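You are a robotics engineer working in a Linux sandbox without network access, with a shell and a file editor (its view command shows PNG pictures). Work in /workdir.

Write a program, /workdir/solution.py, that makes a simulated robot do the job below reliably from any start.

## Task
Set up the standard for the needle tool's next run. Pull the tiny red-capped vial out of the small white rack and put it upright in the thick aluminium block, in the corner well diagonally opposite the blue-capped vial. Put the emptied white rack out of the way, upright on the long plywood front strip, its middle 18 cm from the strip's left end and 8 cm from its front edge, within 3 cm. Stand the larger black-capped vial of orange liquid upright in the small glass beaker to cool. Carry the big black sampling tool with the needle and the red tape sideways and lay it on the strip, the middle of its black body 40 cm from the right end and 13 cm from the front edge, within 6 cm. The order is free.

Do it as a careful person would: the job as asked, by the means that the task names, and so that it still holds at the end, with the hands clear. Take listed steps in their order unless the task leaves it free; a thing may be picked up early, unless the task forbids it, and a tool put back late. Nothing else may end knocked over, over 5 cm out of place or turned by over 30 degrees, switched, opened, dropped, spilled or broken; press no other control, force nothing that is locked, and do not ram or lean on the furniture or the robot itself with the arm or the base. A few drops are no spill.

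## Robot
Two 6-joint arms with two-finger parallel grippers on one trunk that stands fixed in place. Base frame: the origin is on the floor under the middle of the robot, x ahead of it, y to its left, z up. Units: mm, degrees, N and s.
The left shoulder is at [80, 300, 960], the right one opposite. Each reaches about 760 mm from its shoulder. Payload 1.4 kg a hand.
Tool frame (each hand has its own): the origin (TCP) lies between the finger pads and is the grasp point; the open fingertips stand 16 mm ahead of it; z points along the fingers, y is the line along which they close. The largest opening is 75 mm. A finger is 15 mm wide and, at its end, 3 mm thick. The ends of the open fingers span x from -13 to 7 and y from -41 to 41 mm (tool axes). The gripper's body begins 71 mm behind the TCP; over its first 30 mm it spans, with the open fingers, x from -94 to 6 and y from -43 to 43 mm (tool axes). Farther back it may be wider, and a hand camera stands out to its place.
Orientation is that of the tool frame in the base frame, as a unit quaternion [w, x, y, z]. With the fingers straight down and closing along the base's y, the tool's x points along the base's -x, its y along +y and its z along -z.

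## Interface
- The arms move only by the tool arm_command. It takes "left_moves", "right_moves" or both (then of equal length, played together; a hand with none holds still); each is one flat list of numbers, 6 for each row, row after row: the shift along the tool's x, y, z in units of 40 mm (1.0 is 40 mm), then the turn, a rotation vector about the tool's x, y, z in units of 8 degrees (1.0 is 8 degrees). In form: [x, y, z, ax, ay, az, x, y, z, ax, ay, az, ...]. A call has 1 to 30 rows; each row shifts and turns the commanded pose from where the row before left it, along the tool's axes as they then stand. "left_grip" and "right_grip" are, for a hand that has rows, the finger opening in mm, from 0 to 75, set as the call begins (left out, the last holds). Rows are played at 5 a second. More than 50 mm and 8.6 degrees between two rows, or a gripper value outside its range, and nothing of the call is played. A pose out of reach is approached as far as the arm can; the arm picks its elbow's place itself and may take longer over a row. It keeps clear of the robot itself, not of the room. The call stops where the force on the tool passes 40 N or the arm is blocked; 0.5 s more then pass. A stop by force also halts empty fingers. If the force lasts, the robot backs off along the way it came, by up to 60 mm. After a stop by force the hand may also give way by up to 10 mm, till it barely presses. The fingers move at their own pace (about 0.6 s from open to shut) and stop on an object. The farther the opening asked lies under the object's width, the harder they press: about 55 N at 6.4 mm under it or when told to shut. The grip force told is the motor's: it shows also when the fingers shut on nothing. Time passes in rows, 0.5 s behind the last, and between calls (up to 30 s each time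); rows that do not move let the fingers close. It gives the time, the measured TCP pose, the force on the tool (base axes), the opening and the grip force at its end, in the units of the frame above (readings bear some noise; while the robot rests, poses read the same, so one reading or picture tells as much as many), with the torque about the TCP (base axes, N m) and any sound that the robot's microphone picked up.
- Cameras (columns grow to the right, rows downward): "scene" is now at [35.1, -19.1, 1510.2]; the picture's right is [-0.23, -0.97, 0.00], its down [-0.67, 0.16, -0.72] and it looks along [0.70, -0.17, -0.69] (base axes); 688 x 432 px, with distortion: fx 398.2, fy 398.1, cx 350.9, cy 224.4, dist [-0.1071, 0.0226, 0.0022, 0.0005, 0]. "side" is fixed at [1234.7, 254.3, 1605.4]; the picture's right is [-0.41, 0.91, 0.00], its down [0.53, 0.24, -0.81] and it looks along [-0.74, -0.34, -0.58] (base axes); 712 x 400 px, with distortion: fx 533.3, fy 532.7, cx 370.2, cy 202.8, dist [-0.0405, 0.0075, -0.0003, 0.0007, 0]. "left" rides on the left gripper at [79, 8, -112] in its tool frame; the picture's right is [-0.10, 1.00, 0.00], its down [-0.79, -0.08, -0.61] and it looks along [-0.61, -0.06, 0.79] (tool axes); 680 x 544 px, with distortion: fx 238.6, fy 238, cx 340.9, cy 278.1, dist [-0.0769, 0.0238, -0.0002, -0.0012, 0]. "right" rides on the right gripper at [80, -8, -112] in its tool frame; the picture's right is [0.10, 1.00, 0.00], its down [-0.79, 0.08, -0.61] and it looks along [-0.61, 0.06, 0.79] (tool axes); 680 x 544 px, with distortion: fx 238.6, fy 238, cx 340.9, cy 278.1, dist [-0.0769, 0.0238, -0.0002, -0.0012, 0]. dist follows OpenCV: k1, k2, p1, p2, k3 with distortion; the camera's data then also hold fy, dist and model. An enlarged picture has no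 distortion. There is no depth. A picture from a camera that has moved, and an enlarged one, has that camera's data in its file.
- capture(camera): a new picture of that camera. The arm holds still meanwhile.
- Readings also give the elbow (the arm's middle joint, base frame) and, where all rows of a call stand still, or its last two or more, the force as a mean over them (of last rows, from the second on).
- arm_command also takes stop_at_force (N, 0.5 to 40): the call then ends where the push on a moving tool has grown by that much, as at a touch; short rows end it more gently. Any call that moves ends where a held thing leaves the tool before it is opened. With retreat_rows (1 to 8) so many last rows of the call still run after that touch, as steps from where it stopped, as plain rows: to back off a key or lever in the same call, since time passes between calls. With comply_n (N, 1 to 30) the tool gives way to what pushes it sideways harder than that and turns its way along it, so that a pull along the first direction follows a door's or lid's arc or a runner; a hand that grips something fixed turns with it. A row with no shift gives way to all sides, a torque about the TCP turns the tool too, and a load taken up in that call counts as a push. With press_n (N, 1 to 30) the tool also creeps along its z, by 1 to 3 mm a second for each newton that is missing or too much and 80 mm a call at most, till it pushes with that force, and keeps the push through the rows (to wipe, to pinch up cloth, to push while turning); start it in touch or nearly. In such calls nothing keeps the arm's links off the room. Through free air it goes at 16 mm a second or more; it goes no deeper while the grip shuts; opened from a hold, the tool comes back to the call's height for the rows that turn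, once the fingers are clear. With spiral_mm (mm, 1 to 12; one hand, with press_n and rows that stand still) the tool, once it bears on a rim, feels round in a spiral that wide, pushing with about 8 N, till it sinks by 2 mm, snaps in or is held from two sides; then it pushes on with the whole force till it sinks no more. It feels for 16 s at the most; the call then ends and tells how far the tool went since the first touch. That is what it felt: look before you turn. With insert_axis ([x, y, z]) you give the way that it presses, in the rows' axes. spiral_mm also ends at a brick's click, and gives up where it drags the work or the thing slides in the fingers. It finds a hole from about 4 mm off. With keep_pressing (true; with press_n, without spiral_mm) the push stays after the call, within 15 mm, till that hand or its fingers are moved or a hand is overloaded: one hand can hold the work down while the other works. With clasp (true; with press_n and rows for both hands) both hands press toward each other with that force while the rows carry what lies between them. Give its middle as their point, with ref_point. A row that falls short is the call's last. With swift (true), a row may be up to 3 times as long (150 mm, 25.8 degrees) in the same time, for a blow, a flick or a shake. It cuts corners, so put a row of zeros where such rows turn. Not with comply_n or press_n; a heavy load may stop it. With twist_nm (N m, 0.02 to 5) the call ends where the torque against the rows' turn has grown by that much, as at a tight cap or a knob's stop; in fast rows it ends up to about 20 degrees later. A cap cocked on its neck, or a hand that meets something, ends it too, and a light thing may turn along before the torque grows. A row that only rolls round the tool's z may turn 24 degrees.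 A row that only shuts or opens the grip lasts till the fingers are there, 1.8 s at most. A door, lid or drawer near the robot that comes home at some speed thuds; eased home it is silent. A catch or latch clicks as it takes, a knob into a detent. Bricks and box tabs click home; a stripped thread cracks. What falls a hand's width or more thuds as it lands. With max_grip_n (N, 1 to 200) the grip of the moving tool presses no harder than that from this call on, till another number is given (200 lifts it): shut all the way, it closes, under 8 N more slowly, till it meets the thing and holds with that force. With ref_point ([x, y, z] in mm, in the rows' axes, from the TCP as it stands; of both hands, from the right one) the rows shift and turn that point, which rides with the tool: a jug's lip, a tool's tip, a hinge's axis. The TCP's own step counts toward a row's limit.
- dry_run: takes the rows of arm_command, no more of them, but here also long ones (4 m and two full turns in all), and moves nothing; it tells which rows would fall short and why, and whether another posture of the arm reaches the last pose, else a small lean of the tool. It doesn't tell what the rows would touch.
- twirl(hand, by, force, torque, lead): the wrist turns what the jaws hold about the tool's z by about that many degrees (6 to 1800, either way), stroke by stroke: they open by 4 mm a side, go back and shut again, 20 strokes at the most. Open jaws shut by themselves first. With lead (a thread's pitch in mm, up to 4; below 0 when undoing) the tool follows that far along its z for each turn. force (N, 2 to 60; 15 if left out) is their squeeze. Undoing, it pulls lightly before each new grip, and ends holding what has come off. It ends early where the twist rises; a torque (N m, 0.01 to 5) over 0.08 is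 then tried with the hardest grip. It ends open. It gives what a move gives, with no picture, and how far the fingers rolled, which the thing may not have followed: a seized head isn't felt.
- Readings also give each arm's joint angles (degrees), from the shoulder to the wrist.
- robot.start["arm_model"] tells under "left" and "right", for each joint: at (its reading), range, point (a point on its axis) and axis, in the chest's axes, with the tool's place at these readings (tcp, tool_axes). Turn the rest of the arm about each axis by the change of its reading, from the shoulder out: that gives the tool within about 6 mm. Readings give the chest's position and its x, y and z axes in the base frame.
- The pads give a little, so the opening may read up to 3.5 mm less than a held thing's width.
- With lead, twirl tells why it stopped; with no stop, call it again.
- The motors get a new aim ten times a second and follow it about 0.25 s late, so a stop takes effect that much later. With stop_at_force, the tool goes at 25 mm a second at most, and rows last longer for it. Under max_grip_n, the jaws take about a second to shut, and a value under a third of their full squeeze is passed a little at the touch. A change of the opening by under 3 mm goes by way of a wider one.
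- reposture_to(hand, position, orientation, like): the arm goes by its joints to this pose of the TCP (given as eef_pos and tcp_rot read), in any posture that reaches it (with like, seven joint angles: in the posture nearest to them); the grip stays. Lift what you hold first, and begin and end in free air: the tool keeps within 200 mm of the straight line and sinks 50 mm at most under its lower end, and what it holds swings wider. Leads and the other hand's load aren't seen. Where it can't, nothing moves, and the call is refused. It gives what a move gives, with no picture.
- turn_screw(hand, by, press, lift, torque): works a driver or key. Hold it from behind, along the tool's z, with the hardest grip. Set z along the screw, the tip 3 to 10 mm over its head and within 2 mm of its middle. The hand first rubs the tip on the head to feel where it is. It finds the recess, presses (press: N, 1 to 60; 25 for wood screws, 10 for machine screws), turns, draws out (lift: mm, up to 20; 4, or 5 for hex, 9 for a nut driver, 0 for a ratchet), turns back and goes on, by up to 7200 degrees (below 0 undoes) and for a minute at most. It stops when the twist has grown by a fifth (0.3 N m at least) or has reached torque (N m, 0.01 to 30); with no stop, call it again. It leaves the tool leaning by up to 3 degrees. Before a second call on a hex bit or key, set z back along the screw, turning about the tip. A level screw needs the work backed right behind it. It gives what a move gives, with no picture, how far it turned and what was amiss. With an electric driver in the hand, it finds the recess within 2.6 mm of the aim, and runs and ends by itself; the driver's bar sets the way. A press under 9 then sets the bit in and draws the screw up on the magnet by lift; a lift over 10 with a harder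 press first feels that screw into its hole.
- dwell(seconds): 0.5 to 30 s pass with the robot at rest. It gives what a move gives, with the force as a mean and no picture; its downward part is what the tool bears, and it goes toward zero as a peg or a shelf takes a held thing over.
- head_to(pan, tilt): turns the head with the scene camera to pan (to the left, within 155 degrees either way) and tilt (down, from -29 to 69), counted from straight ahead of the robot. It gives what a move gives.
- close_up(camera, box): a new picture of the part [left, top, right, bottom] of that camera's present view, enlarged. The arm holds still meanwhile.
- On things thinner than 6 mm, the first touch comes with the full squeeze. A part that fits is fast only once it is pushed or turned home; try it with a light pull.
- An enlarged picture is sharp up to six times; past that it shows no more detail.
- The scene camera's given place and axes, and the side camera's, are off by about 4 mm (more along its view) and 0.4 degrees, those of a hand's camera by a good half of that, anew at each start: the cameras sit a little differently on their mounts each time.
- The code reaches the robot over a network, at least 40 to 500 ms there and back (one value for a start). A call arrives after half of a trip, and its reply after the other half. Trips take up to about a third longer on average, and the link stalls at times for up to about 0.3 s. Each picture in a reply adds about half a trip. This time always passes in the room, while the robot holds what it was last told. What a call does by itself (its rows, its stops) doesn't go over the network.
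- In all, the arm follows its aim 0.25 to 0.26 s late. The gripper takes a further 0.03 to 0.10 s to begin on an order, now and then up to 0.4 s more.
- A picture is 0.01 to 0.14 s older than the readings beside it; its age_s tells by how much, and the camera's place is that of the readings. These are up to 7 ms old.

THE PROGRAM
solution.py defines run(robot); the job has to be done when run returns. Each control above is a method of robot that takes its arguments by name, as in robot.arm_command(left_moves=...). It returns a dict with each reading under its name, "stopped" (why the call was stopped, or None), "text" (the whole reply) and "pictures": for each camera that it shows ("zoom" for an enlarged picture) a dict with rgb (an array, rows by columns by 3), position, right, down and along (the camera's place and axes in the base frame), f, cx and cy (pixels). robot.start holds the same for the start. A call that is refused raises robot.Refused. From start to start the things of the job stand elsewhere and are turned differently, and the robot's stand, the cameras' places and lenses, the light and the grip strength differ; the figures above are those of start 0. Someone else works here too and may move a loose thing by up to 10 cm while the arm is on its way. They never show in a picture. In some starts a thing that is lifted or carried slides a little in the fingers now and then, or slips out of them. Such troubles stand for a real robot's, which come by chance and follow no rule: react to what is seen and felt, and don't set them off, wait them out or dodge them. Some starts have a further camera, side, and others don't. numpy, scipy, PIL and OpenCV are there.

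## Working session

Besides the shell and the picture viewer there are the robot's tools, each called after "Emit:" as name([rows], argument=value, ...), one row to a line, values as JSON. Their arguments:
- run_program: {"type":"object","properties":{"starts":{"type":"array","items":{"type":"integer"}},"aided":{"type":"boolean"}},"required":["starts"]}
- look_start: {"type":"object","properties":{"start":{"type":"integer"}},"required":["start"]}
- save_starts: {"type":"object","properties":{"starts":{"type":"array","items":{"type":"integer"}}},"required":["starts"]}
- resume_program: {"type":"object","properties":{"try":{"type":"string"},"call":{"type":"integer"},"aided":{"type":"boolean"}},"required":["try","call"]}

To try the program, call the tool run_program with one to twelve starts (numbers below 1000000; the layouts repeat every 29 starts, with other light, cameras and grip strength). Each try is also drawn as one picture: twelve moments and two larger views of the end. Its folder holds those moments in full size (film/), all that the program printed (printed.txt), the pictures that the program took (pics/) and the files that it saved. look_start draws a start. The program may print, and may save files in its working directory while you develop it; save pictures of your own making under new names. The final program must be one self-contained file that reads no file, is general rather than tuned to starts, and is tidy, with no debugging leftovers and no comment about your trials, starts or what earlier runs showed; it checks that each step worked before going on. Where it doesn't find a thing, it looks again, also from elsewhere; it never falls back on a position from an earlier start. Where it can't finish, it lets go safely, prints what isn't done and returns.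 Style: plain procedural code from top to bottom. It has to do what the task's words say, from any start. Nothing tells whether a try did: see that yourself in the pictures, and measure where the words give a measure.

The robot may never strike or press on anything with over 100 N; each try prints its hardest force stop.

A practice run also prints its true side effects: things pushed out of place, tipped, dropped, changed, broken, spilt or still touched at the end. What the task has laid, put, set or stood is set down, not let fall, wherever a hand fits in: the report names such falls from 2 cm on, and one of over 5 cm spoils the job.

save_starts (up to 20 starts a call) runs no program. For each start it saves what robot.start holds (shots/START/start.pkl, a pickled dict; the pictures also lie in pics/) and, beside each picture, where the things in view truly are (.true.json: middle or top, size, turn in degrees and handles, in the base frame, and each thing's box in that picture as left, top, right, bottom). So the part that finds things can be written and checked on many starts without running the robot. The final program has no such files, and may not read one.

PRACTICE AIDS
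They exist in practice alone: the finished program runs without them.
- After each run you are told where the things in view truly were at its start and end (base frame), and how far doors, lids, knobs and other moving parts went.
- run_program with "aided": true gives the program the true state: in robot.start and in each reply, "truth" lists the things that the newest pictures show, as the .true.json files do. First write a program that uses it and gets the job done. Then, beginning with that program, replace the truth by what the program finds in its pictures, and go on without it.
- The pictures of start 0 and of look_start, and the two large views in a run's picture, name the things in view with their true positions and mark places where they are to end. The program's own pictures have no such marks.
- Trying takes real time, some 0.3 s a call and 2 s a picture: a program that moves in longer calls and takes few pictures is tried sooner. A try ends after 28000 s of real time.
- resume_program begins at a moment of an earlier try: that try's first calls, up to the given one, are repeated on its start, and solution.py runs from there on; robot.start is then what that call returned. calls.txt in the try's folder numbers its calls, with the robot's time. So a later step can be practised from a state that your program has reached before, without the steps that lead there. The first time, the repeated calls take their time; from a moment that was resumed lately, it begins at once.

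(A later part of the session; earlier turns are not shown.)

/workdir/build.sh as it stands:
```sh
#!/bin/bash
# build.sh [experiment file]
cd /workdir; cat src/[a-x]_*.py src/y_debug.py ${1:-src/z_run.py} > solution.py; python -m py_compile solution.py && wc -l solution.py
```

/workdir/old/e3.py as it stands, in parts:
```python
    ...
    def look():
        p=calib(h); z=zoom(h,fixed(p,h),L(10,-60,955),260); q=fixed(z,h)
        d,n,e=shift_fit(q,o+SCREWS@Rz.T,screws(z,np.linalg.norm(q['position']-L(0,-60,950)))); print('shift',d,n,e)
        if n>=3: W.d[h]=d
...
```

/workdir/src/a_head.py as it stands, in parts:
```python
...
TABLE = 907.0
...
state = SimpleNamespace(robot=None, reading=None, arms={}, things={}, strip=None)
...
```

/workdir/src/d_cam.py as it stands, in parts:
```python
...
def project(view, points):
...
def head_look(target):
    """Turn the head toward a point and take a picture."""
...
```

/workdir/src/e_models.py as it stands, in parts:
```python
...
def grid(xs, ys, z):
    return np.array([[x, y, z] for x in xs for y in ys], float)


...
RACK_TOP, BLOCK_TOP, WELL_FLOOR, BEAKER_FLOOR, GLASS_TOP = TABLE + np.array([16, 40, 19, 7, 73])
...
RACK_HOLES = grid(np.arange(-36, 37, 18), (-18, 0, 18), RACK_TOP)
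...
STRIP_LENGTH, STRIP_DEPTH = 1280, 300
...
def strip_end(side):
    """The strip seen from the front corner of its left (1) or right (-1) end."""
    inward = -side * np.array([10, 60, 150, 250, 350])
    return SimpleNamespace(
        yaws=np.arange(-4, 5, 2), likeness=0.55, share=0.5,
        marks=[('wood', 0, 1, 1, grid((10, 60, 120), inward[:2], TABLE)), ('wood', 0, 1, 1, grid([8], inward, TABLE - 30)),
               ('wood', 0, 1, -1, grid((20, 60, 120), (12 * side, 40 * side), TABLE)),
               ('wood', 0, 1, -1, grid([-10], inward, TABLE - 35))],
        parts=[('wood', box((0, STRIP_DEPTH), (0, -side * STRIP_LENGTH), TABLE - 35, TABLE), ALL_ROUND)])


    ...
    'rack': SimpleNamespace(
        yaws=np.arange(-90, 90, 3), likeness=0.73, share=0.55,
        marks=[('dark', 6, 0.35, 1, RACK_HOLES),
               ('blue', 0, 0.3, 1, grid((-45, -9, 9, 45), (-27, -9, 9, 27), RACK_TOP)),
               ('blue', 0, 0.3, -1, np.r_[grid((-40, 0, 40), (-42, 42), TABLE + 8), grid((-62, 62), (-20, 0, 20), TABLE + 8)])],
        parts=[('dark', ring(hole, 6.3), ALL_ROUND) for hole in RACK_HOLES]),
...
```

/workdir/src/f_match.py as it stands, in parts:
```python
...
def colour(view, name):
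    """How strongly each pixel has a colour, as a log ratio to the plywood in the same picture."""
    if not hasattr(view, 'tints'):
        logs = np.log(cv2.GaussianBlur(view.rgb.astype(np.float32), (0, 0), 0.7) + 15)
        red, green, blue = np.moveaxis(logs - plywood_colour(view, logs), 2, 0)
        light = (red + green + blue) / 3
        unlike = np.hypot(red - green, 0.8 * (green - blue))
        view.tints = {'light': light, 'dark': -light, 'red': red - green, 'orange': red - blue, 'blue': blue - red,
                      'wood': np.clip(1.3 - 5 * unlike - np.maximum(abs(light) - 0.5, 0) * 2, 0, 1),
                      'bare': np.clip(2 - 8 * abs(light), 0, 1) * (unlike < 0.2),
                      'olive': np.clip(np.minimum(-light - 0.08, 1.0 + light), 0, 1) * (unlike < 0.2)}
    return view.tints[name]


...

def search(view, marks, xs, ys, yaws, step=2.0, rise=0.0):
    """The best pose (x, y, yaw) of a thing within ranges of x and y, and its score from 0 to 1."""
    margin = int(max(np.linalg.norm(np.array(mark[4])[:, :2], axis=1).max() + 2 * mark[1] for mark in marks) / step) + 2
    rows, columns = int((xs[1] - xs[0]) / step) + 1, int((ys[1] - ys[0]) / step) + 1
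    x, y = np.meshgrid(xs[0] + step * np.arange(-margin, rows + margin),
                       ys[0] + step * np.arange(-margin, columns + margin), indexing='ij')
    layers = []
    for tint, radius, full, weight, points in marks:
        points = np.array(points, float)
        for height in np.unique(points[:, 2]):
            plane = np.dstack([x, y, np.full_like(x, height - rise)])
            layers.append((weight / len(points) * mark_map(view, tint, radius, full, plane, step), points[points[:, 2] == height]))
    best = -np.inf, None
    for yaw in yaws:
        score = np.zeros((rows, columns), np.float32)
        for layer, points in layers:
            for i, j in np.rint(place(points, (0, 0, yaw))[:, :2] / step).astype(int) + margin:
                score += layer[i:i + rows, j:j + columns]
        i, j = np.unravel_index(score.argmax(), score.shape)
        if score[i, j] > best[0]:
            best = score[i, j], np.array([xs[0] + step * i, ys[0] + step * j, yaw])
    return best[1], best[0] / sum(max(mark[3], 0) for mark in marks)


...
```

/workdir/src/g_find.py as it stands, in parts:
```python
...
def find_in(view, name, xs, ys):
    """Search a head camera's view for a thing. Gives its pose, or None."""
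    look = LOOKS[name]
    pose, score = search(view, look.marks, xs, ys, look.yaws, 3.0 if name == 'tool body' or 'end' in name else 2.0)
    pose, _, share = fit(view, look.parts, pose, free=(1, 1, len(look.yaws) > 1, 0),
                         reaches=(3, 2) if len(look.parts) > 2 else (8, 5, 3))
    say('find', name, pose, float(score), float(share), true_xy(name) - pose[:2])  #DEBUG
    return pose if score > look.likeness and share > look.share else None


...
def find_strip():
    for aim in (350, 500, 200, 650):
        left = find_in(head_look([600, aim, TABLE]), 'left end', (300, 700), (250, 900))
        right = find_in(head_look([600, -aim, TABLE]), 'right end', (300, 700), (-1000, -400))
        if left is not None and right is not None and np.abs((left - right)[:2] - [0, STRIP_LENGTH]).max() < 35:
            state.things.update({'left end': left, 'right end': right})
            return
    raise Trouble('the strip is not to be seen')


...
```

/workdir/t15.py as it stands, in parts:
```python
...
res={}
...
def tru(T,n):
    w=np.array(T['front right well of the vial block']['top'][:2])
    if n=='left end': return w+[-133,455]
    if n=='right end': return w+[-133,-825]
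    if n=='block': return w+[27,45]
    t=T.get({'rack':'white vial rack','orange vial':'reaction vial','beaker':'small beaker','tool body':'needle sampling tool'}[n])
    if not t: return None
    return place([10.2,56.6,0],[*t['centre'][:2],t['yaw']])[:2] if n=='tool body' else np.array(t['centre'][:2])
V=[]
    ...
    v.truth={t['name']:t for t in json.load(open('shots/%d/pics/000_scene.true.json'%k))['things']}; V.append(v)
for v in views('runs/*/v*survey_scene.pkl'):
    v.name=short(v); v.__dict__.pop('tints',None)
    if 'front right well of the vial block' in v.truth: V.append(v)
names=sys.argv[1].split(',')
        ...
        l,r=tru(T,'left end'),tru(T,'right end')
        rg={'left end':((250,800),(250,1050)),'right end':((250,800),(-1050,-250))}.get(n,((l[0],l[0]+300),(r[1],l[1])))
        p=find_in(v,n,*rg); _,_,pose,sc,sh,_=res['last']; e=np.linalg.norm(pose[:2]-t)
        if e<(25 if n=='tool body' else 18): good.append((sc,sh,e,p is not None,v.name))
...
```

View /tmp/m.png

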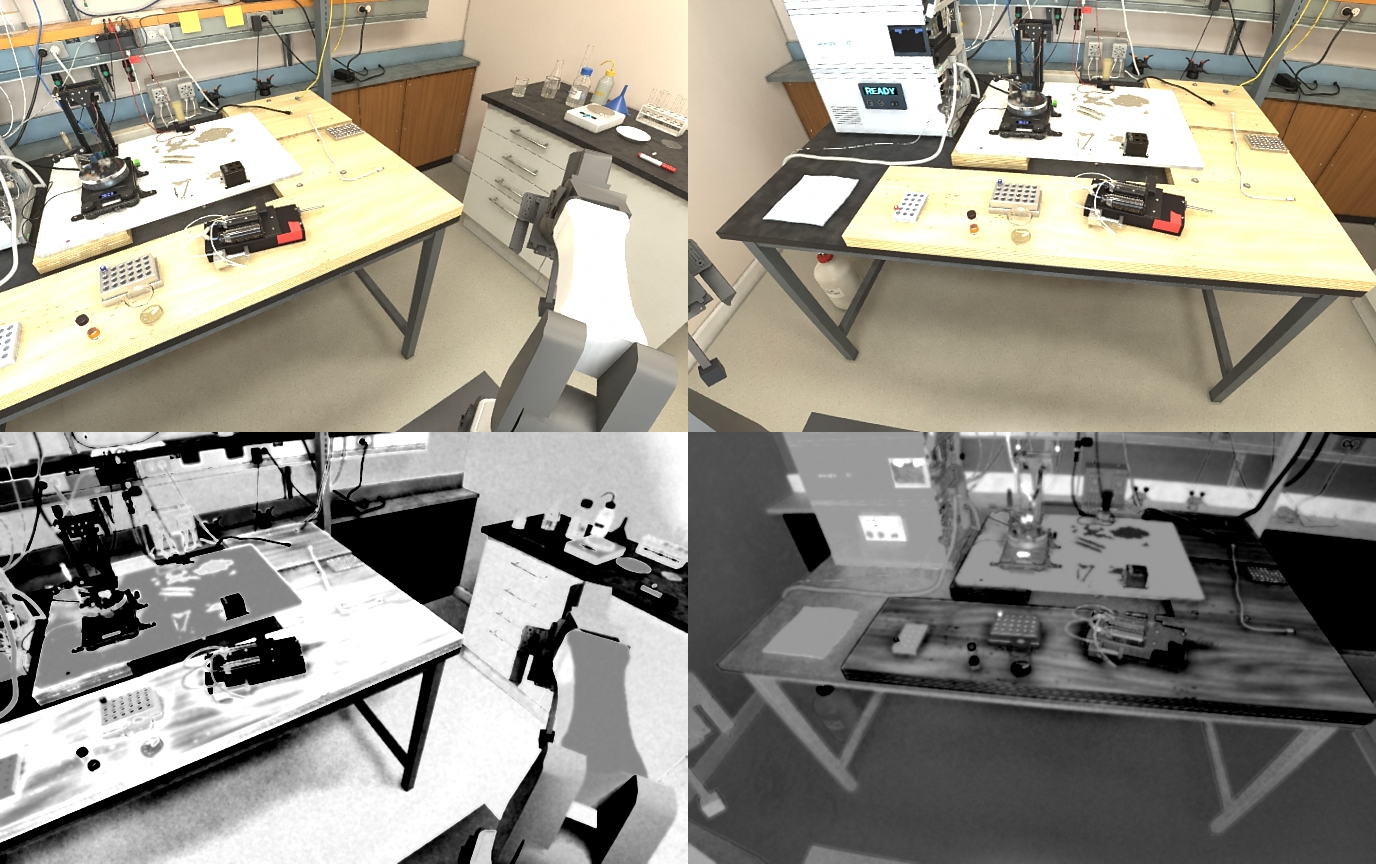

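```bash
cd /workdir; python - <<'E'
def sub(f,a,b,n=1):
    s=open(f).read(); assert s.count(a)>=1,(f,a); open(f,'w').write(s.replace(a,b))
sub('src/e_models.py',"""        marks=[('dark', 6, 0.35, 1, RACK_HOLES),
               ('blue', 0, 0.3, 1, grid((-45, -9, 9, 45), (-27, -9, 9, 27), RACK_TOP)),
               ('blue', 0, 0.3, -1, np.r_[""","""        marks=[('dark', 6, 0.2, 1, RACK_HOLES),
               ('dark', 6, 0.2, -0.8, np.r_[grid((-54, 54), (-18, 0, 18), RACK_TOP), grid((-36, 0, 36), (-36, 36), RACK_TOP)]),
               ('blue', 0, 0.15, 0.5, grid((-45, -9, 9, 45), (-27, -9, 9, 27), RACK_TOP)),
               ('blue', 0, 0.15, -0.5, np.r_[""")
sub('src/f_match.py',"np.maximum(abs(light) - 0.5, 0) * 2","np.maximum(abs(light) - 0.12, 0) * 3")
E
sed -i "s/'runs\/\*\/v\*survey_scene.pkl'/'runs\/*\/v*_scene.pkl'/; s/(250,800),(250,1050)/(300,700),(250,900)/; s/(250,800),(-1050,-250)/(300,700),(-1000,-400)/; s/else 18/else 22/" t15.py
(python t15.py "left end,right end" > /tmp/a.txt 2>&1 &  python t15.py "rack" > /tmp/b.txt 2>&1; wait); cat /tmp/a.txt /tmp/b.txt | sed 's/_survey_scene//g' | cut -c1-900
```

```text
left end 48 score [0.85 0.89 0.96] share [0.26 0.41 0.62] err [12.83 20.76 21.9 ] rejected ['s4', 's7', 's12', 's15', 's16', 's17', 's23', 's25', '010_s28/v000', '016_s0/v002']
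   wrong visible [(0.7, 0.4, 279, False, 's2'), (0.64, 0.16, 198, False, 's3'), (0.7, 0.22, 223, False, 's5'), (0.8, 0.18, 180, False, 's6'), (0.9, 0.46, 186, False, 's8'), (0.99, 0.41, 26, False, 's9'), (0.81, 0.42, 225, False, 's11'), (0.78, 0.12, 170, False, 's13'), (0.74, 0.3, 280, False, 's18'), (0.88, 0.2, 163, False, 's20'), (0.94, 0.19, 24, False, 's21'), (0.87, 0.25, 31, False, 's22')]
   not visible: max (1.0, 0.43, 171, False, '010_s15/v005') accepted [(0.93, 0.51, 216, True, '010_s22/v005')]
right end 25 score [0.77 0.8  0.86] share [0.53 0.55 0.6 ] err [10.74 20.62 21.78] rejected []
   wrong visible [(0.67, 0.22, 141, False, 's0'), (0.62, 0.17, 199, False, 's3'), (0.66, 0.23, 194, False, 's8'), (0.57, 0.29, 123, False, 's10'), (0.65, 0.27, 222, False, 's13'), (0.73, 0.2, 332, False, 's24'), (0.59, 0.18, 226, False, 's31'), (0.63, 0.2, 205, False, 's35'), (0.69, 0.27, 43, False, 's37'), (0.59, 0.2, 186, False, 's39'), (0.95, 0.5, 26, True, '010_s22/v005'), (0.86, 0.4, 33, False, '010_s28/v005')]
   not visible: max (0.88, 0.33, 351, False, '010_s15/v000') accepted [(0.71, 0.61, 328, True, '019_s14/v000'), (0.77, 0.51, 248, True, '020_s5/v004__scene'), (0.71, 0.59, 326, True, '022_s14/v000'), (0.82, 0.64, 176, True, '022_s14/v004'), (0.82, 0.62, 273, True, '022_s14/v006')]
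rack 76 score [0.75 0.81 0.86] share [0.88 0.98 0.99] err [ 5.95 15.65 17.6 ] rejected []
   wrong visible [(0.87, 0.45, 399, False, 's3'), (0.79, 0.83, 192, True, 's23'), (0.82, 0.48, 397, False, 's30'), (0.86, 0.44, 394, False, 's32'), (0.73, 0.54, 496, False, 's34'), (0.79, 0.38, 321, False, '009_s0/v005'), (0.82, 0.42, 392, False, '017_s3/v003'), (0.85, 0.94, 147, True, '018_s3/v001'), (0.95, 0.45, 400, False, '018_s3/v002'), (0.78, 0.52, 456, False, '020_s5/v000__scene'), (0.87, 0.46, 502, False, '020_s5/v002__scene'), (0.8, 0.94, 186, True, '020_s5/v005__scene')]
   not visible: max (0.88, 0.95, 147, True, '017_s3/v001') accepted [(0.77, 0.58, 517, True, '010_s15/v005'), (0.79, 0.94, 231, True, '010_s16/v005'), (0.88, 0.93, 243, True, '010_s22/v005'), (0.84, 0.9, 233, True, '014_s16/v003'), (0.85, 0.9, 233, True, '015_s16/v003'), (0.88, 0.95, 147, True, '017_s3/v001'), (0.74, 0.97, 259, True, '019_s14/v001'), (0.81, 0.95, 186, True, '020_s5/v001__scene'), (0.83, 0.94, 186, True, '020_s5/v003__scene'), (0.74, 0.98, 258, True, '022_s14/v001')]
```

```bash
cd /workdir; python - <<'E'
def sub(f,a,b,n=1):
    s=open(f).read(); assert s.count(a)>=1,(f,a); open(f,'w').write(s.replace(a,b))
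sub('src/e_models.py',"""        marks=[('dark', 6, 0.2, 1, RACK_HOLES),
               ('dark', 6, 0.2, -0.8, np.r_[grid((-54, 54), (-18, 0, 18), RACK_TOP), grid((-36, 0, 36), (-36, 36), RACK_TOP)]),
               ('blue', 0, 0.15, 0.5, grid((-45, -9, 9, 45), (-27, -9, 9, 27), RACK_TOP)),
               ('blue', 0, 0.15, -0.5, np.r_[""","""        marks=[('dark', 6, 0.3, 1, RACK_HOLES),
               ('blue', 0, 0.25, 1, grid((-45, -9, 9, 45), (-27, -9, 9, 27), RACK_TOP)),
               ('dark', 0, 1, -1, grid((-45, -9, 9, 45), (-27, -9, 9, 27), RACK_TOP)),
               ('blue', 0, 0.25, -1, np.r_[""")
sub('src/e_models.py',"likeness=0.73, share=0.55,","likeness=0.48, share=0.75,")
sub('src/f_match.py',"np.maximum(abs(light) - 0.12, 0) * 3","np.maximum(abs(light) - 0.4, 0) * 2")
sub('src/f_match.py',"def search(view, marks, xs, ys, yaws, step=2.0, rise=0.0):","def search(view, marks, xs, ys, yaws, step, taken=None):")
sub('src/f_match.py',"np.full_like(x, height - rise)","np.full_like(x, height)")
sub('src/f_match.py',"""    best = -np.inf, None
    for yaw in yaws:
        score = np.zeros((rows, columns), np.float32)
""","""    barred = np.zeros((rows, columns), np.float32)
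    if taken is not None:
        barred -= (np.hypot(x - taken[0], y - taken[1]) < 55)[margin:-margin, margin:-margin]
    best = -np.inf, None
    for yaw in yaws:
        score = barred.copy()
""")
sub('src/g_find.py',"""    pose, score = search(view, look.marks, xs, ys, look.yaws, 3.0 if name == 'tool body' or 'end' in name else 2.0)
""","""    step = 3.0 if name == 'tool body' or 'end' in name else 2.0
    pose, score = search(view, look.marks, xs, ys, look.yaws, step, state.things.get('block') if name == 'rack' else None)
""")
sub('src/g_find.py',"""        right = find_in(head_look([600, -aim, TABLE]), 'right end', (300, 700), (-1000, -400))
        if left is not None and right is not None and np.abs((left - right)[:2] - [0, STRIP_LENGTH]).max() < 35:
            state.things.update({'left end': left, 'right end': right})
            return
""","""        if left is None:
            continue
        x, y = left[0], left[1] - STRIP_LENGTH
        right = find_in(head_look([600, -aim, TABLE]), 'right end', (x - 20, x + 20), (y - 45, y + 45))
        if right is not None:
            state.things.update({'left end': left, 'right end': right})
            return
""")
sub('src/e_models.py',"likeness=0.55, share=0.5,\n        marks=[('wood'","likeness=0.5, share=0.3,\n        marks=[('wood'")
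sub('t15.py',"p=find_in(v,n,*rg)","state.things['block']=tru(T,'block')\n        if n=='right end': rg=((r[0]-25,r[0]+15),(r[1]-30,r[1]+60))\n        p=find_in(v,n,*rg)")
sub('t15.py',"if 'front right well of the vial block' in v.truth: V","if 'front right well of the vial block' in v.truth and not v.name.startswith('020'): V")
E
(python t15.py "left end,right end" > /tmp/a.txt 2>&1 &  python t15.py "rack" > /tmp/b.txt 2>&1; wait); cat /tmp/a.txt /tmp/b.txt | sed 's/_survey_scene//g' | cut -c1-700
```

```text
left end 55 score [0.68 0.88 0.97] share [0.41 0.54 0.78] err [ 6.4  17.14 18.06] rejected []
   wrong visible [(0.74, 0.55, 279, True, 's2'), (0.69, 0.49, 293, True, 's3'), (0.82, 0.65, 252, True, 's5'), (0.74, 0.51, 190, True, 's6'), (0.89, 0.22, 182, False, 's8'), (0.86, 0.46, 223, True, 's11'), (0.74, 0.42, 195, True, 's13'), (0.89, 0.56, 302, True, 's18'), (0.89, 0.24, 155, False, 's20'), (0.8, 0.23, 199, False, 's24'), (0.75, 0.54, 246, True, 's26'), (0.82, 0.25, 184, False, 's27')]
   not visible: max (1.0, 0.6, 169, True, '010_s15/v005') accepted [(0.92, 0.46, 291, True, 's28'), (0.97, 0.53, 183, True, '009_s0/v005'), (0.71, 0.69, 152, True, '010_s11/v005'), (1.0, 0.6, 169, True, '010_s15/v005'), (0.69, 0.54, 235, True, '010_s16/v005'), (0.95, 0.54, 229, True, '010_s22/v005'), (0.86, 0.51, 293, True, '010_s28/v005'), (0.92, 0.64, 38, True, '011_s0/v003'), (0.92, 0.64, 38, True, '012_s0/v003'), (0.87, 0.32, 146, True, '017_s3/v003'), (0.87, 0.59, 175, True, '018_s3/v001'), (0.95, 0.38, 138, True, '019_s14/v001'), (0.79, 0.58, 260, True, '019_s21/v001'), (0.95, 0.38, 138, True, '022_s14/v001')]
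right end 57 score [0.   0.1  0.71] share [0.03 0.23 0.74] err [ 7.45 16.8  21.67] rejected ['s0', 's2', 's6', 's7', 's9', 's10', 's12', 's13', 's14', 's15', 's17', 's18', 's25', 's29', 's36', 's38', '009_s0/v000', '010_s15/v000', '011_s0/v002', '012_s0/v022_move_scene', '016_s0/v000', '019_s14/v000', '019_s14/v001', '019_s21/v000', '022_s14/v001', '022_s14/v006', '022_s14/v009']
   wrong visible [(0.23, 0.15, 23, False, 's3'), (0.29, 0.5, 56, False, 's8'), (0.35, 0.12, 26, False, 's24'), (0.2, 0.09, 32, False, 's31'), (0.22, 0.5, 62, False, 's35'), (0.44, 0.15, 22, False, 's37'), (0.27, 0.53, 41, False, 's39')]
   not visible: max (0.4, 0.59, 39, False, 's27') accepted []
rack 84 score [0.6  0.67 0.92] share [0.93 0.98 0.99] err [ 5.83 15.76 18.22] rejected []
   wrong visible []
   not visible: max (0.49, 0.77, 224, True, '010_s22/v005') accepted [(0.49, 0.77, 224, True, '010_s22/v005')]
```

```bash
cd /workdir; sed -i "s/parts=\[('wood', box((0, STRIP_DEPTH)/parts=[('light', box((0, STRIP_DEPTH)/; s/likeness=0.48, share=0.75/likeness=0.53, share=0.75/" src/e_models.py; cat > t19.py <<'E'
exec(open('t15.py').read().split('names=sys.argv')[0])
np.set_printoptions(precision=0)
for v in V[40:]:
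    T=v.truth
    for n in ('left end','right end'):
        t=tru(T,n); px=project(v,np.r_[t,TABLE])
        if not((100<px[0]<588)&(30<px[1]<402)): continue
        rg=((300,700),(250,900)) if n=='left end' else ((t[0]-15,t[0]+25),(t[1]-30,t[1]+60))
        find_in(v,n,*rg); _,_,pose,sc,sh,_=res['last']; print(v.name[:12],n[0],pose[:2]-t,'%.1f %.2f %.2f'%(pose[2],sc,sh),end=' | ')
E
python t19.py
```

```text
009_s0/v000_ l [-3. -4.] 0.1 1.00 0.90 | 009_s0/v005_ r [-3. -3.] 0.2 0.89 0.77 | 010_s11/v000 l [ 3. -7.] -0.4 0.96 0.90 | 010_s11/v005 r [-6. -5.] -0.2 0.87 0.83 | 010_s15/v000 l [-4.  1.] -0.0 1.00 0.86 | 010_s15/v005 r [-2.  9.] -0.0 0.88 0.80 | 010_s16/v000 l [-3.  3.] -0.0 0.95 0.93 | 010_s16/v005 r [-4.  0.] 0.0 0.88 0.82 | 010_s22/v000 l [-4.  6.] -0.2 0.90 0.86 | 010_s22/v005 r [-5. 10.] -0.2 0.72 0.78 | 010_s28/v000 l [-8.  7.] 0.5 1.00 0.92 | 010_s28/v005 r [ 5. 13.] 0.5 0.88 0.82 | 011_s0/v000_ l [-1. -2.] 0.1 1.00 0.99 | 011_s0/v001_ r [-4. -2.] 0.3 0.91 0.75 | 011_s0/v002_ l [-3. -4.] 0.1 1.00 0.87 | 012_s0/v000_ l [-1. -2.] 0.1 1.00 0.97 | 012_s0/v001_ r [-4. -2.] 0.3 0.91 0.75 | 012_s0/v002_ l [-3. -4.] 0.1 1.00 0.88 | 012_s0/v020_ l [-4. -5.] 0.1 1.00 0.83 | 012_s0/v022_ l [-3. -4.] 0.1 1.00 0.90 | 013_s0/v000_ l [-1. -2.] 0.1 1.00 0.98 | 013_s0/v001_ r [-4. -2.] 0.3 0.91 0.74 | 014_s16/v002 l [-3.  2.] -0.0 0.95 1.00 | 014_s16/v003 r [-4.  1.] 0.0 0.88 0.79 | 015_s16/v002 l [-3.  2.] -0.0 0.94 1.00 | 015_s16/v003 r [-4.  1.] 0.0 0.87 0.79 | 016_s0/v000_ l [-1. -2.] 0.1 1.00 0.98 | 016_s0/v001_ r [-4. -2.] 0.2 0.91 0.76 | 017_s3/v000_ l [-3.  6.] 0.4 0.87 0.94 | 017_s3/v001_ r [2. 1.] 0.5 0.74 0.79 | 017_s3/v002_ r [1. 2.] 0.6 0.74 0.70 | 017_s3/v003_ r [ 3. -0.] 0.5 0.71 0.81 | 018_s3/v000_ l [-3.  5.] 0.4 0.89 0.93 | 018_s3/v001_ r [ 3. -0.] 0.5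 0.71 0.80 | 019_s14/v000 l [ 5. 15.] -0.2 0.96 0.89 | 019_s14/v001 r [19. -7.] 2.1 0.72 0.24 | 019_s14/v002 r [14.  7.] 1.7 0.66 0.25 | 019_s21/v000 l [-2. -2.] -0.2 0.97 0.79 | 019_s21/v001 r [-4.  9.] -0.1 0.86 0.82 | 022_s14/v000 l [ 5. 15.] -0.2 0.96 0.89 | 022_s14/v001 r [19. -8.] 2.1 0.73 0.25 | 022_s14/v002 l [ 4. 15.] -0.3 0.98 0.93 | 022_s14/v003 r [ 18. -11.] 2.8 0.72 0.25 | 022_s14/v004 l [ 7. 15.] -0.2 0.96 0.79 | 022_s14/v005 r [ 9. 11.] 0.0 0.72 0.59 | 022_s14/v006 l [ 6. 16.] -0.2 0.96 0.85 | 022_s14/v007 l [ 8. 13.] -0.2 0.97 0.71 | 022_s14/v008 l [ 4. 15.] -0.3 0.97 0.95 | 022_s14/v009 r [ 8. 12.] -0.0 0.64 0.61 | 
```

```bash
cd /workdir; sed -i "s/yaws=np.arange(-4, 5, 2), likeness=0.5, share=0.3/yaws=[-0.3, 0.3], likeness=0.5, share=0.45/" src/e_models.py; python t19.py | tr '|' '\n' | grep -E "s14|s3/|s22" | tr '\n' '|'; ./build.sh
```

```text
 010_s22/v000 l [-4.  6.] -0.2 0.90 0.86 | 010_s22/v005 r [-5. 10.] -0.3 0.71 0.80 | 017_s3/v000_ l [-3.  6.] 0.4 0.87 0.95 | 017_s3/v001_ r [2. 1.] 0.5 0.73 0.79 | 017_s3/v002_ r [1. 2.] 0.6 0.73 0.70 | 017_s3/v003_ r [ 3. -0.] 0.5 0.71 0.81 | 018_s3/v000_ l [-3.  5.] 0.4 0.89 0.93 | 018_s3/v001_ r [ 3. -0.] 0.5 0.71 0.80 | 019_s14/v000 l [ 5. 15.] -0.2 0.96 0.89 | 019_s14/v001 r [10. -4.] 0.1 0.72 0.62 | 019_s14/v002 r [ 8. 11.] -0.0 0.67 0.63 | 022_s14/v000 l [ 5. 15.] -0.2 0.96 0.89 | 022_s14/v001 r [10. -4.] 0.1 0.72 0.62 | 022_s14/v002 l [ 4. 15.] -0.3 0.98 0.93 | 022_s14/v003 r [11. -6.] 0.3 0.71 0.62 | 022_s14/v004 l [ 7. 15.] -0.2 0.96 0.79 | 022_s14/v005 r [ 9. 11.] 0.0 0.72 0.59 | 022_s14/v006 l [ 6. 16.] -0.2 0.96 0.85 | 022_s14/v007 l [ 8. 13.] -0.2 0.97 0.71 | 022_s14/v008 l [ 4. 15.] -0.3 0.97 0.95 | 022_s14/v009 r [ 8. 12.] -0.0 0.65 0.61 |1294 solution.py
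```

Emit:
run_program(starts=[14], aided=true)

```text
start 14: the program ran to its end; ended at 473 s after 319 calls; force stops 0; side effects: none; picture: runs/023_start14/film.png
truly, at the start (base frame, mm): red-capped standard vial middle [617.0, 426.0, 926.0], turned -90.0 degrees; front right well of the vial block top [673.0, 95.0, 926.0], turned -90.0 degrees; reaction vial middle [580.0, 220.0, 942.0], turned -90.0 degrees; small beaker middle [584.0, 111.0, 944.0], turned -66.0 degrees; white vial rack middle [653.0, 408.0, 915.0], turned -90.0 degrees; plywood front strip top [671.0, -85.0, 907.0], turned -90.0 degrees; needle sampling tool middle [683.0, -182.0, 948.0], turned -11.0 degrees; syringe plunger middle [642.0, -121.0, 931.0], slid to 0.0 (shut 0.0, open 30.0); solvent vial middle [678.0, -123.0, 961.0], turned -11.0 degrees; solvent vial cap middle [679.0, -117.0, 961.0], turned -11.0 degrees; solvent vial middle [730.0, -133.0, 961.0], turned -11.0 degrees; vial cap middle [617.0, 426.0, 942.0], turned -90.0 degrees; solvent vial cap middle [731.0, -127.0, 961.0], turned -11.0 degrees
truly, at the end (base frame, mm): red-capped standard vial middle [674.0, 94.0, 942.0], turned -121.0 degrees; front right well of the vial block top [673.0, 95.0, 926.0], turned -90.0 degrees; reaction vial middle [591.0, 106.0, 946.0], turned -101.0 degrees; small beaker middle [584.0, 111.0, 944.0], turned -66.0 degrees; white vial rack middle [616.0, 374.0, 915.0], turned -91.0 degrees; plywood front strip top [671.0, -85.0, 907.0], turned -90.0 degrees; needle sampling tool middle [641.0, -356.0, 948.0], turned -1.0 degrees
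truly, parts that move: syringe plunger slides from 0 (shut) to 30 (open) mm: 0 at the start, 0 to 0 on the way, 0 at the end; heat knob turns from 0 (shut) to 270 (open) degrees: 0 at the start, 0 to 0 on the way, 0 at the end; hotplate power switch turns from -12 (shut) to 12 (open) degrees: 12 at the start, 12 to 12 on the way, 12 at the end
cool orange vial: the orange vial is not where it was.
cool orange vial: the orange vial or the beaker is out of reach.
cool orange vial: the orange vial or the beaker is out of reach.
Not done: cool orange vial.
carry tool: the tool is not where it was.
```

```bash
cd /workdir; for r in runs/023*; do echo $r; grep -v -E " view | look | travel | settle " $r/log.txt | cut -c1-130; done
```

```text
runs/023_start14
11 find left end [545.4 565.3  -0.2] 0.96 0.88 [ -5.4 -15.3]
11 find right end [ 550.3 -733.5    0.1] 0.72 0.62 [-10.3   3.5]
11 find block [710.2 146.5  -0.5] 0.94 0.72 [-10.2  -6.5]
11 find rack [664.  419.7  -0. ] 0.60 0.99 [-11.  -11.7]
11 find beaker [592.5 116.2   0. ] 0.63 0.91 [-8.5 -5.2]
11 find orange vial [584.2 225.9   0. ] 0.89 0.77 [-4.2 -5.9]
11 find tool body [ 721.7 -126.2  -12. ] 0.81 0.64 [-17.9  -2.2]
11 find tool [ 719.  -125.9  -11.4] 0.98 0.79 [-15.2  -2.5]
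29 mount left [ 0.96 -3.6  -0.58] 0.63
44 mount right [0.76 1.45 1.23] 0.64
51 find block [710.2 146.5  -0.3] 0.95 0.72 [-10.2  -6.5]
51 find rack [664.  419.6  -0.4] 0.59 0.99 [-11.  -11.6]
51 find beaker [592.7 116.3   0. ] 0.65 0.94 [-8.7 -5.3]
51 find orange vial [584.1 225.9   0. ] 0.88 0.77 [-4.1 -5.9]
51 hold 46 [ -8. -19.] 25.50
62 sight orange vial [16.2  0.8  5.4] yaw 0.0 0.56 shift [16.2  0.8  5.4]
66 sight orange vial [ 6.5 -1.4 -4.4] yaw 0.0 0.38 shift [22.8 -0.6  0.9]
66 TROUBLE the orange vial is not where it was
79 find block [710.2 146.5  -0.4] 0.95 0.72 [-10.2  -6.5]
79 find rack [664.  419.5  -0.4] 0.58 0.99 [-11.  -11.5]
79 find beaker [592.7 116.3   0. ] 0.65 0.94 [-8.7 -5.3]
79 find orange vial [584.1 225.9   0. ] 0.88 0.77 [-4.1 -5.9]
79 hold 46 [ -8. -19.] 25.50
90 sight orange vial [ 0.8  0.2 -1.1] yaw 0.0 0.50 shift [17.   1.   4.2]
95 sight orange vial [-0.5 -0.1  1.1] yaw 0.0 0.51 shift [16.5  0.9  5.4]
106 grasp 20.40 27.50
112 sight beaker [-4.4  2.7  0. ] yaw 0.0 0.64 shift [12.   3.6  5.4]
128 down 3 -1.13 [-1.4 -0.  -1.4]
134 TRUTH orange vial {'centre': [591.0, 106.0, 946.0], 'yaw': -101.0, 'tilt': 0}
134 TRUTH beaker {'centre': [584.0, 111.0, 944.0], 'yaw': -66.0, 'tilt': 0}
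141 find block [710.2 146.5  -0.4] 0.96 0.72 [-10.2  -6.5]
141 find rack [664.  419.5  -0.4] 0.59 0.99 [-11.  -11.5]
141 find beaker [759.4 182.1   0. ] 0.59 0.56 [-175.4  -71.1]
141 find orange vial [600.  112.4   0. ] 0.62 0.73 [-9.  -6.4]
141 hold 34 [None None] -inf
141 TROUBLE the orange vial or the beaker is out of reach
153 find block [710.2 146.5  -0.4] 0.95 0.72 [-10.2  -6.5]
153 find rack [664.  419.5  -0.4] 0.59 0.99 [-11.  -11.5]
153 find beaker [759.5 182.1   0. ] 0.60 0.56 [-175.5  -71.1]
153 find orange vial [600.2 112.4   0. ] 0.62 0.75 [-9.2 -6.4]
153 hold 34 [None None] -inf
153 TROUBLE the orange vial or the beaker is out of reach
165 find block [710.2 146.5  -0.4] 0.95 0.72 [-10.2  -6.5]
165 find rack [664.  419.5  -0.4] 0.59 0.98 [-11.  -11.5]
165 find beaker [759.5 182.2   0. ] 0.60 0.56 [-175.5  -71.2]
165 find orange vial [600.1 112.4   0. ] 0.62 0.75 [-9.1 -6.4]
170 find block [710.2 146.5  -0.4] 0.95 0.72 [-10.2  -6.5]
170 find rack [664.  419.5  -0.4] 0.59 0.99 [-11.  -11.5]
170 inspect block [-4.1 -1.9  0.3] -4.00 0.71
170 inspect block [-5.2 -2.1  0.3] -5.00 0.69
170 blue 3 0.98
170 red in well 0.02
170 inspect block [-5.2 -2.1  0.3] -5.00 0.69
170 blue 3 0.98
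170 inspect rack [-1.1 -2.   0.4] 1.00 0.90
170 red 2 0.89
170 hold 50 [ 13.6 -17.6] 27.02
188 sight rack [6.2 3.  0.3] yaw 0.4 0.92 shift [18.3  6.6  5.6]
193 sight rack [ 1.9 -0.2  0.6] yaw -0.0 0.91 shift [20.1  6.4  6.2]
201 sight rack [ 1.5 -1.7 -0.8] yaw 0.0 0.91 shift [21.6  4.7  5.4]
209 grasp 11.60 26.10
209 held_at [ 0.2  0.1 10.5]
213 TRUTH rack {'centre': [651.0, 408.0, 915.0], 'yaw': -89.0, 'tilt': 0}
220 sight block [-7.6 -0.9  0.6] yaw 0.4 0.63 shift [14.   3.7  6. ]
227 sight block [-1.  -1.3  0.6] yaw 0.0 0.61 shift [12.9  2.4  6.6]
235 TRUTH red {'centre': [674.0, 94.0, 963.0], 'yaw': -121.0, 'tilt': 1}
235 over [ 1.2 -0.6 23.5]
241 enter 0 0 [-1.   0.3  1.1]
246 down 3 -1.11 [-2.5 -0.1 -1.4]
246 TRUTH red {'centre': [674.0, 95.0, 942.0], 'yaw': -121.0, 'tilt': 2}
251 TRUTH red {'centre': [674.0, 94.0, 942.0], 'yaw': -121.0, 'tilt': 0}
260 find block [710.5 146.5  -0.2] 0.86 0.69 [-10.5  -6.5]
260 find rack [662.1 419.1   1.4] 0.59 1.00 [-11.1 -11.1]
260 inspect block [-4.2 -1.8  0.2] -4.00 0.68
260 inspect block [-4.2 -1.8  0.2] -4.00 0.69
260 blue 3 0.97
260 red in well 0.85
260 find rack [661.9 419.3   1.1] 0.57 0.99 [-10.9 -11.3]
260 hold 44 [1.1 0. ] 24.52
273 sight rack [ 6.   3.6 -0.4] yaw -0.2 1.00 shift [18.9  6.   6.2]
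278 sight rack [1.2 0.1 0.7] yaw 0.0 0.90 shift [20.1  6.1  6.9]
283 grasp 61.40 29.70
295 down 3 7.58 [-1.1 -0.2  5.3]
300 down 8 4.36 [-0.9 -0.8  1.6]
305 down 13 1.35 [ 1.1 -0.5  0.7]
310 TRUTH rack {'centre': [616.0, 374.0, 915.0], 'yaw': -91.0, 'tilt': 0}
316 find rack [626.7 384.   -0.2] 0.62 1.00 [-10.7 -10. ]
316 find tool body [ 722.1 -125.   -12.2] 0.81 0.70 [-18.3  -3.3]
316 find tool [ 718.8 -125.6  -11.4] 1.00 0.84 [-15.   -2.8]
330 sight tool [18.5 -6.7  4. ] yaw 0.1 0.69 shift [18.5 -6.7  4. ]
335 sight tool [ 1.2  1.3 -1.1] yaw -0.2 0.54 shift [19.7 -5.3  2.9]
344 wall 45 [-7.4 -0.1 -9.1]
346 grasp 0.10 38.70
352 drawn [-42.8 -13.1   0.6] 0.10
352 TRUTH tool {'centre': [683.0, -182.0, 948.0], 'yaw': -11.0, 'tilt': 0}
360 sight tool [-27.  -14.3 -11.9] yaw -0.7 0.30 shift [ -7.3 -19.6  -9. ]
360 TROUBLE the tool is not where it was
375 find tool body [ 722.1 -125.1  -12.2] 0.81 0.67 [-18.3  -3.3]
375 find tool [ 718.8 -125.6  -11.4] 1.00 0.85 [-15.   -2.8]
387 sight tool [-1.9 -0.9  0.7] yaw 0.1 0.83 shift [17.8 -6.3  3.6]
390 sight tool [-2.   2.1  0.1] yaw -0.7 0.60 shift [15.8 -4.2  3.6]
398 wall 45 [ 0.4 -0.3 -0.9]
400 grasp 5.70 50.10
410 drawn [-41.3 -10.4   0.8] 5.30
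410 TRUTH tool {'centre': [643.0, -192.0, 948.0], 'yaw': -12.0, 'tilt': 0}
418 sight tool [-0.7  1.9 -0. ] yaw -0.4 0.86 shift [15.1 -2.2  3.6]
424 sight tool [ 1.2 -1.2  0.1] yaw -0.0 0.65 shift [16.3 -3.5  3.7]
433 tab 58 [-0.1  0.5  4.1]
433 TRUTH tool {'centre': [642.0, -192.0, 948.0], 'yaw': -12.0, 'tilt': 0}
435 grasp 25.50 49.90
453 carried [ 3.8  3.8 35.2] 16mm 2.6deg 25.50
453 TRUTH tool {'centre': [659.0, -355.0, 957.0], 'yaw': -1.0, 'tilt': 18}
455 lowered 0 [ 0.2  2.5 12.3] 4mm 0.8deg 25.60
455 TRUTH tool {'centre': [647.0, -356.0, 952.0], 'yaw': -1.0, 'tilt': 6}
457 lowered -3 [-3.4  1.6 -0.3] 18mm 3.0deg 25.50
457 TRUTH tool {'centre': [641.0, -356.0, 948.0], 'yaw': -1.0, 'tilt': 0}
471 find tool body [ 668.3 -298.8   -1.3] 0.80 0.70 [-16.2  -0.7]
471 find tool [ 665.9 -298.4   -1.4] 0.99 0.86 [-13.7  -1.1]
```

```bash
cd /workdir; grep settle runs/023_start14/log.txt | cut -c1-90; awk '($1>=335 && $1<=345) || ($1>=424 && $1<=434) || ($1>=95 && $1<=105)' runs/023_start14/moves.txt | cut -c1-135
```

```text
66 settle 1 [0.4 0.1 0.3] [-0.1  0.3  1.3 -1.5 -0.3 -0.3]
95 settle 3 [-0.2  0.2  2.1] [-0.1  0.2  0.7 -0.5  0.2  0.1]
103 settle 5 [ 0.1 -0.7  2.5] [-0.   0.3  0.5 -0.5  0.6  0.2]
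118 settle 1 [ 0.9 -0.4  0.8] [-0.1  0.5 -0.2 -0.2  0.1 -0.1]
124 settle 2 [ 0.5  0.  -0.9] [ 0.  -0.9  0.2 -0.6  0.2 -0.4]
193 settle 1 [-1.8 -0.1 -1.6] [-0.3  0.8 -0.9 -0.2  0.5  0.6]
201 settle 5 [0.5 0.2 2.5] [-0.  -0.3  0.6 -0.3  0.4  0.3]
206 settle 5 [ 1.3  0.2 -0.2] [-0.  -0.9  0.2  0.1  0.5  0. ]
227 settle 1 [-0.3  0.5  0.4] [ 0.1  1.2 -0.9  0.6 -0.1  0.3]
235 settle 5 [-1.2  0.6  3.5] [ 0.2  0.9 -0.7  0.3  0.2  0.4]
278 settle 1 [-1.6 -0.2 -0. ] [-0.3  0.4  0.5 -0.7  0.7  0.1]
281 settle 0 [-0.6  0.2  0.5] [-0.3  0.4  0.5 -0.7  0.7  0.1]
290 settle 3 [-0.4  0.1 -2.2] [-0.3 -1.  -0.7 -0.6  0.6 -0.1]
342 settle 5 [ 0.6  0.2 -2.6] [-0.2 -1.6  1.4 -0.6  0.4 -0.1]
352 settle 0 [-0.7  1.6 -0.6] [-0.2 -1.6  1.4 -0.6  0.4 -0.1]
396 settle 4 [-0.7  0.2  0.8] [-0.2 -0.1  0.8 -0.5  0.1  0.3]
410 settle 1 [-2.2 -1.1 -0.8] [-0.1 -0.9  0.6  3.   0.1 -0. ]
424 settle 1 [0.9 0.2 0.5] [-0.4  0.4  0.1 -0.5 -0.2 -0.3]
426 settle 0 [-0.1  0.8 -1.9] [-0.4  0.4  0.1 -0.5 -0.2 -0.3]
433 settle 5 [ 0.1 -0.5 -4.1] [-0.1 -1.1  0.2 -0.2 -0.1 -0.1]
95.1 l off [-0.2   0.06  0.45 -0.24  0.5   0.19] q [-8.41 19.95 84.17 26.89 -1.28 -1.81] tcp [568.5, 219.5, 1015.9] op 44.1 0 F [4.2, -
98.0 l off [-0.1   0.61  0.17 -0.47  0.56  0.21] q [-8.47 19.99 89.62 21.39 -1.23 -1.85] tcp [567.3, 219.2, 991.7] op 44.1 0 F [0.8, -0
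98.8 l off [-0.14  0.82 -0.25 -0.57  0.79  0.34] q [-8.41 20.2  89.5  21.57 -1.14 -1.87] tcp [567.4, 220.0, 990.3] op 44.1 0 F [-4.8, 0
99.6 l off [-0.15  0.83 -0.52 -0.45  0.77  0.15] q [-8.35 20.45 89.27 21.45 -1.12 -1.68] tcp [568.9, 220.5, 990.0] op 44.1 0 F [-8.2, 1
100.4 l off [-0.2   0.71 -0.33 -0.33  0.71  0.22] q [-8.33 20.54 88.9  21.33 -1.06 -1.75] tcp [570.8, 220.5, 992.2] op 44.1 0 F [-4.8, 
101.2 l off [-0.09  0.5   0.07 -0.4   0.63  0.22] q [-8.5  20.56 88.8  21.41 -0.98 -1.76] tcp [570.7, 219.2, 992.5] op 44.1 0 F [-3.9, 
101.9 l off [-0.09  0.34  0.37 -0.38  0.69  0.17] q [-8.42 20.54 88.85 21.38 -1.04 -1.71] tcp [570.7, 219.8, 992.4] op 44.1 0 F [1.0, -
102.7 l off [-0.14  0.11  0.27 -0.31  0.61  0.2 ] q [-8.35 20.6  89.27 21.31 -0.96 -1.74] tcp [569.5, 220.8, 989.1] op 44.1 0 F [-4.4, 
337.2 r off [ 0.02 -0.45  0.91 -0.58  0.36 -0.08] q [ 18.43  41.39  55.8   35.02 -23.39  24.32] tcp [636.7, -160.1, 1000.3] op 22.0 0 F
338.0 r off [ 0.03 -0.76  0.59 -0.42  0.41 -0.11] q [ 18.44  41.24  57.02  34.29 -23.07  24.26] tcp [635.5, -159.5, 995.0] op 22.0 0 F 
338.9 r off [ 0.15 -0.94  0.59 -0.23  0.18 -0.03] q [ 18.35  41.06  56.84  34.1  -22.84  24.18] tcp [636.6, -159.5, 998.3] op 22.0 0 F 
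339.6 r off [ 0.13 -1.26  0.64 -0.17  0.04 -0.05] q [ 18.42  41.07  57.01  34.04 -22.7   24.21] tcp [636.1, -158.4, 997.1] op 22.0 0 F 
340.4 r off [ 0.1  -1.66  0.91 -0.56  0.03 -0.07] q [ 18.39  41.11  56.87  34.43 -22.7   24.23] tcp [635.4, -159.0, 996.7] op 22.0 0 F 
341.2 r off [-0.07 -1.33  0.84 -0.14  0.04 -0.04] q [ 18.53  40.56  56.81  34.01 -22.7   24.2 ] tcp [636.1, -157.2, 1003.7] op 22.0 0 F
342.0 r off [-0.12 -1.09  0.89 -0.28  0.21 -0.03] q [ 18.41  40.41  57.17  34.15 -22.87  24.19] tcp [635.0, -159.4, 1002.4] op 22.0 0 F
343.8 r off [-0.32  0.09  0.78 -0.79  0.47 -0.4 ] q [ 18.11  41.43  55.24  34.35 -22.77  24.18] tcp [640.8, -160.5, 1005.1] op 22.0 0 F
426.3 r off [-0.33  0.75 -0.29 -0.08  0.01 -0.16] q [ 12.12  53.96  40.6   27.68 -21.73  17.58] tcp [713.2, -210.3, 995.8] op 44.5 0 F 
428.3 r off [-0.24 -0.28  0.77 -0.2  -0.08 -0.15] q [ 12.03  54.27  44.3   23.75 -21.64  17.57] tcp [716.1, -210.5, 976.8] op 44.5 0 F 
429.0 r off [-0.32 -0.99  1.21  0.01  0.11 -0.2 ] q [ 12.22  54.29  44.5   23.85 -21.75  17.75] tcp [715.1, -208.6, 974.9] op 44.5 0 F 
429.8 r off [-0.24 -1.4   1.41  0.06  0.06 -0.23] q [ 12.1   53.94  44.9   23.8  -21.7   17.79] tcp [714.4, -210.0, 976.0] op 44.5 0 F 
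430.6 r off [-0.12 -1.53  1.33 -0.03 -0.07 -0.14] q [ 12.05  53.63  45.26  23.88 -21.57  17.7 ] tcp [713.3, -210.5, 976.5] op 44.5 0 F 
431.4 r off [-0.13 -1.34  0.66  0.05  0.1  -0.18] q [ 12.16  53.33  45.77  23.81 -21.74  17.74] tcp [712.0, -210.0, 976.3] op 44.5 0 F 
432.2 r off [-0.12 -1.01  0.01  0.03  0.13 -0.16] q [ 12.17  53.17  45.81  23.82 -21.77  17.71] tcp [711.8, -210.0, 977.7] op 44.5 0 F 
432.9 r off [-0.17 -0.67  0.07  0.01  0.19 -0.22] q [ 12.25  53.17  45.09  23.85 -21.83  17.78] tcp [713.3, -208.9, 983.0] op 44.5 0 F 
```

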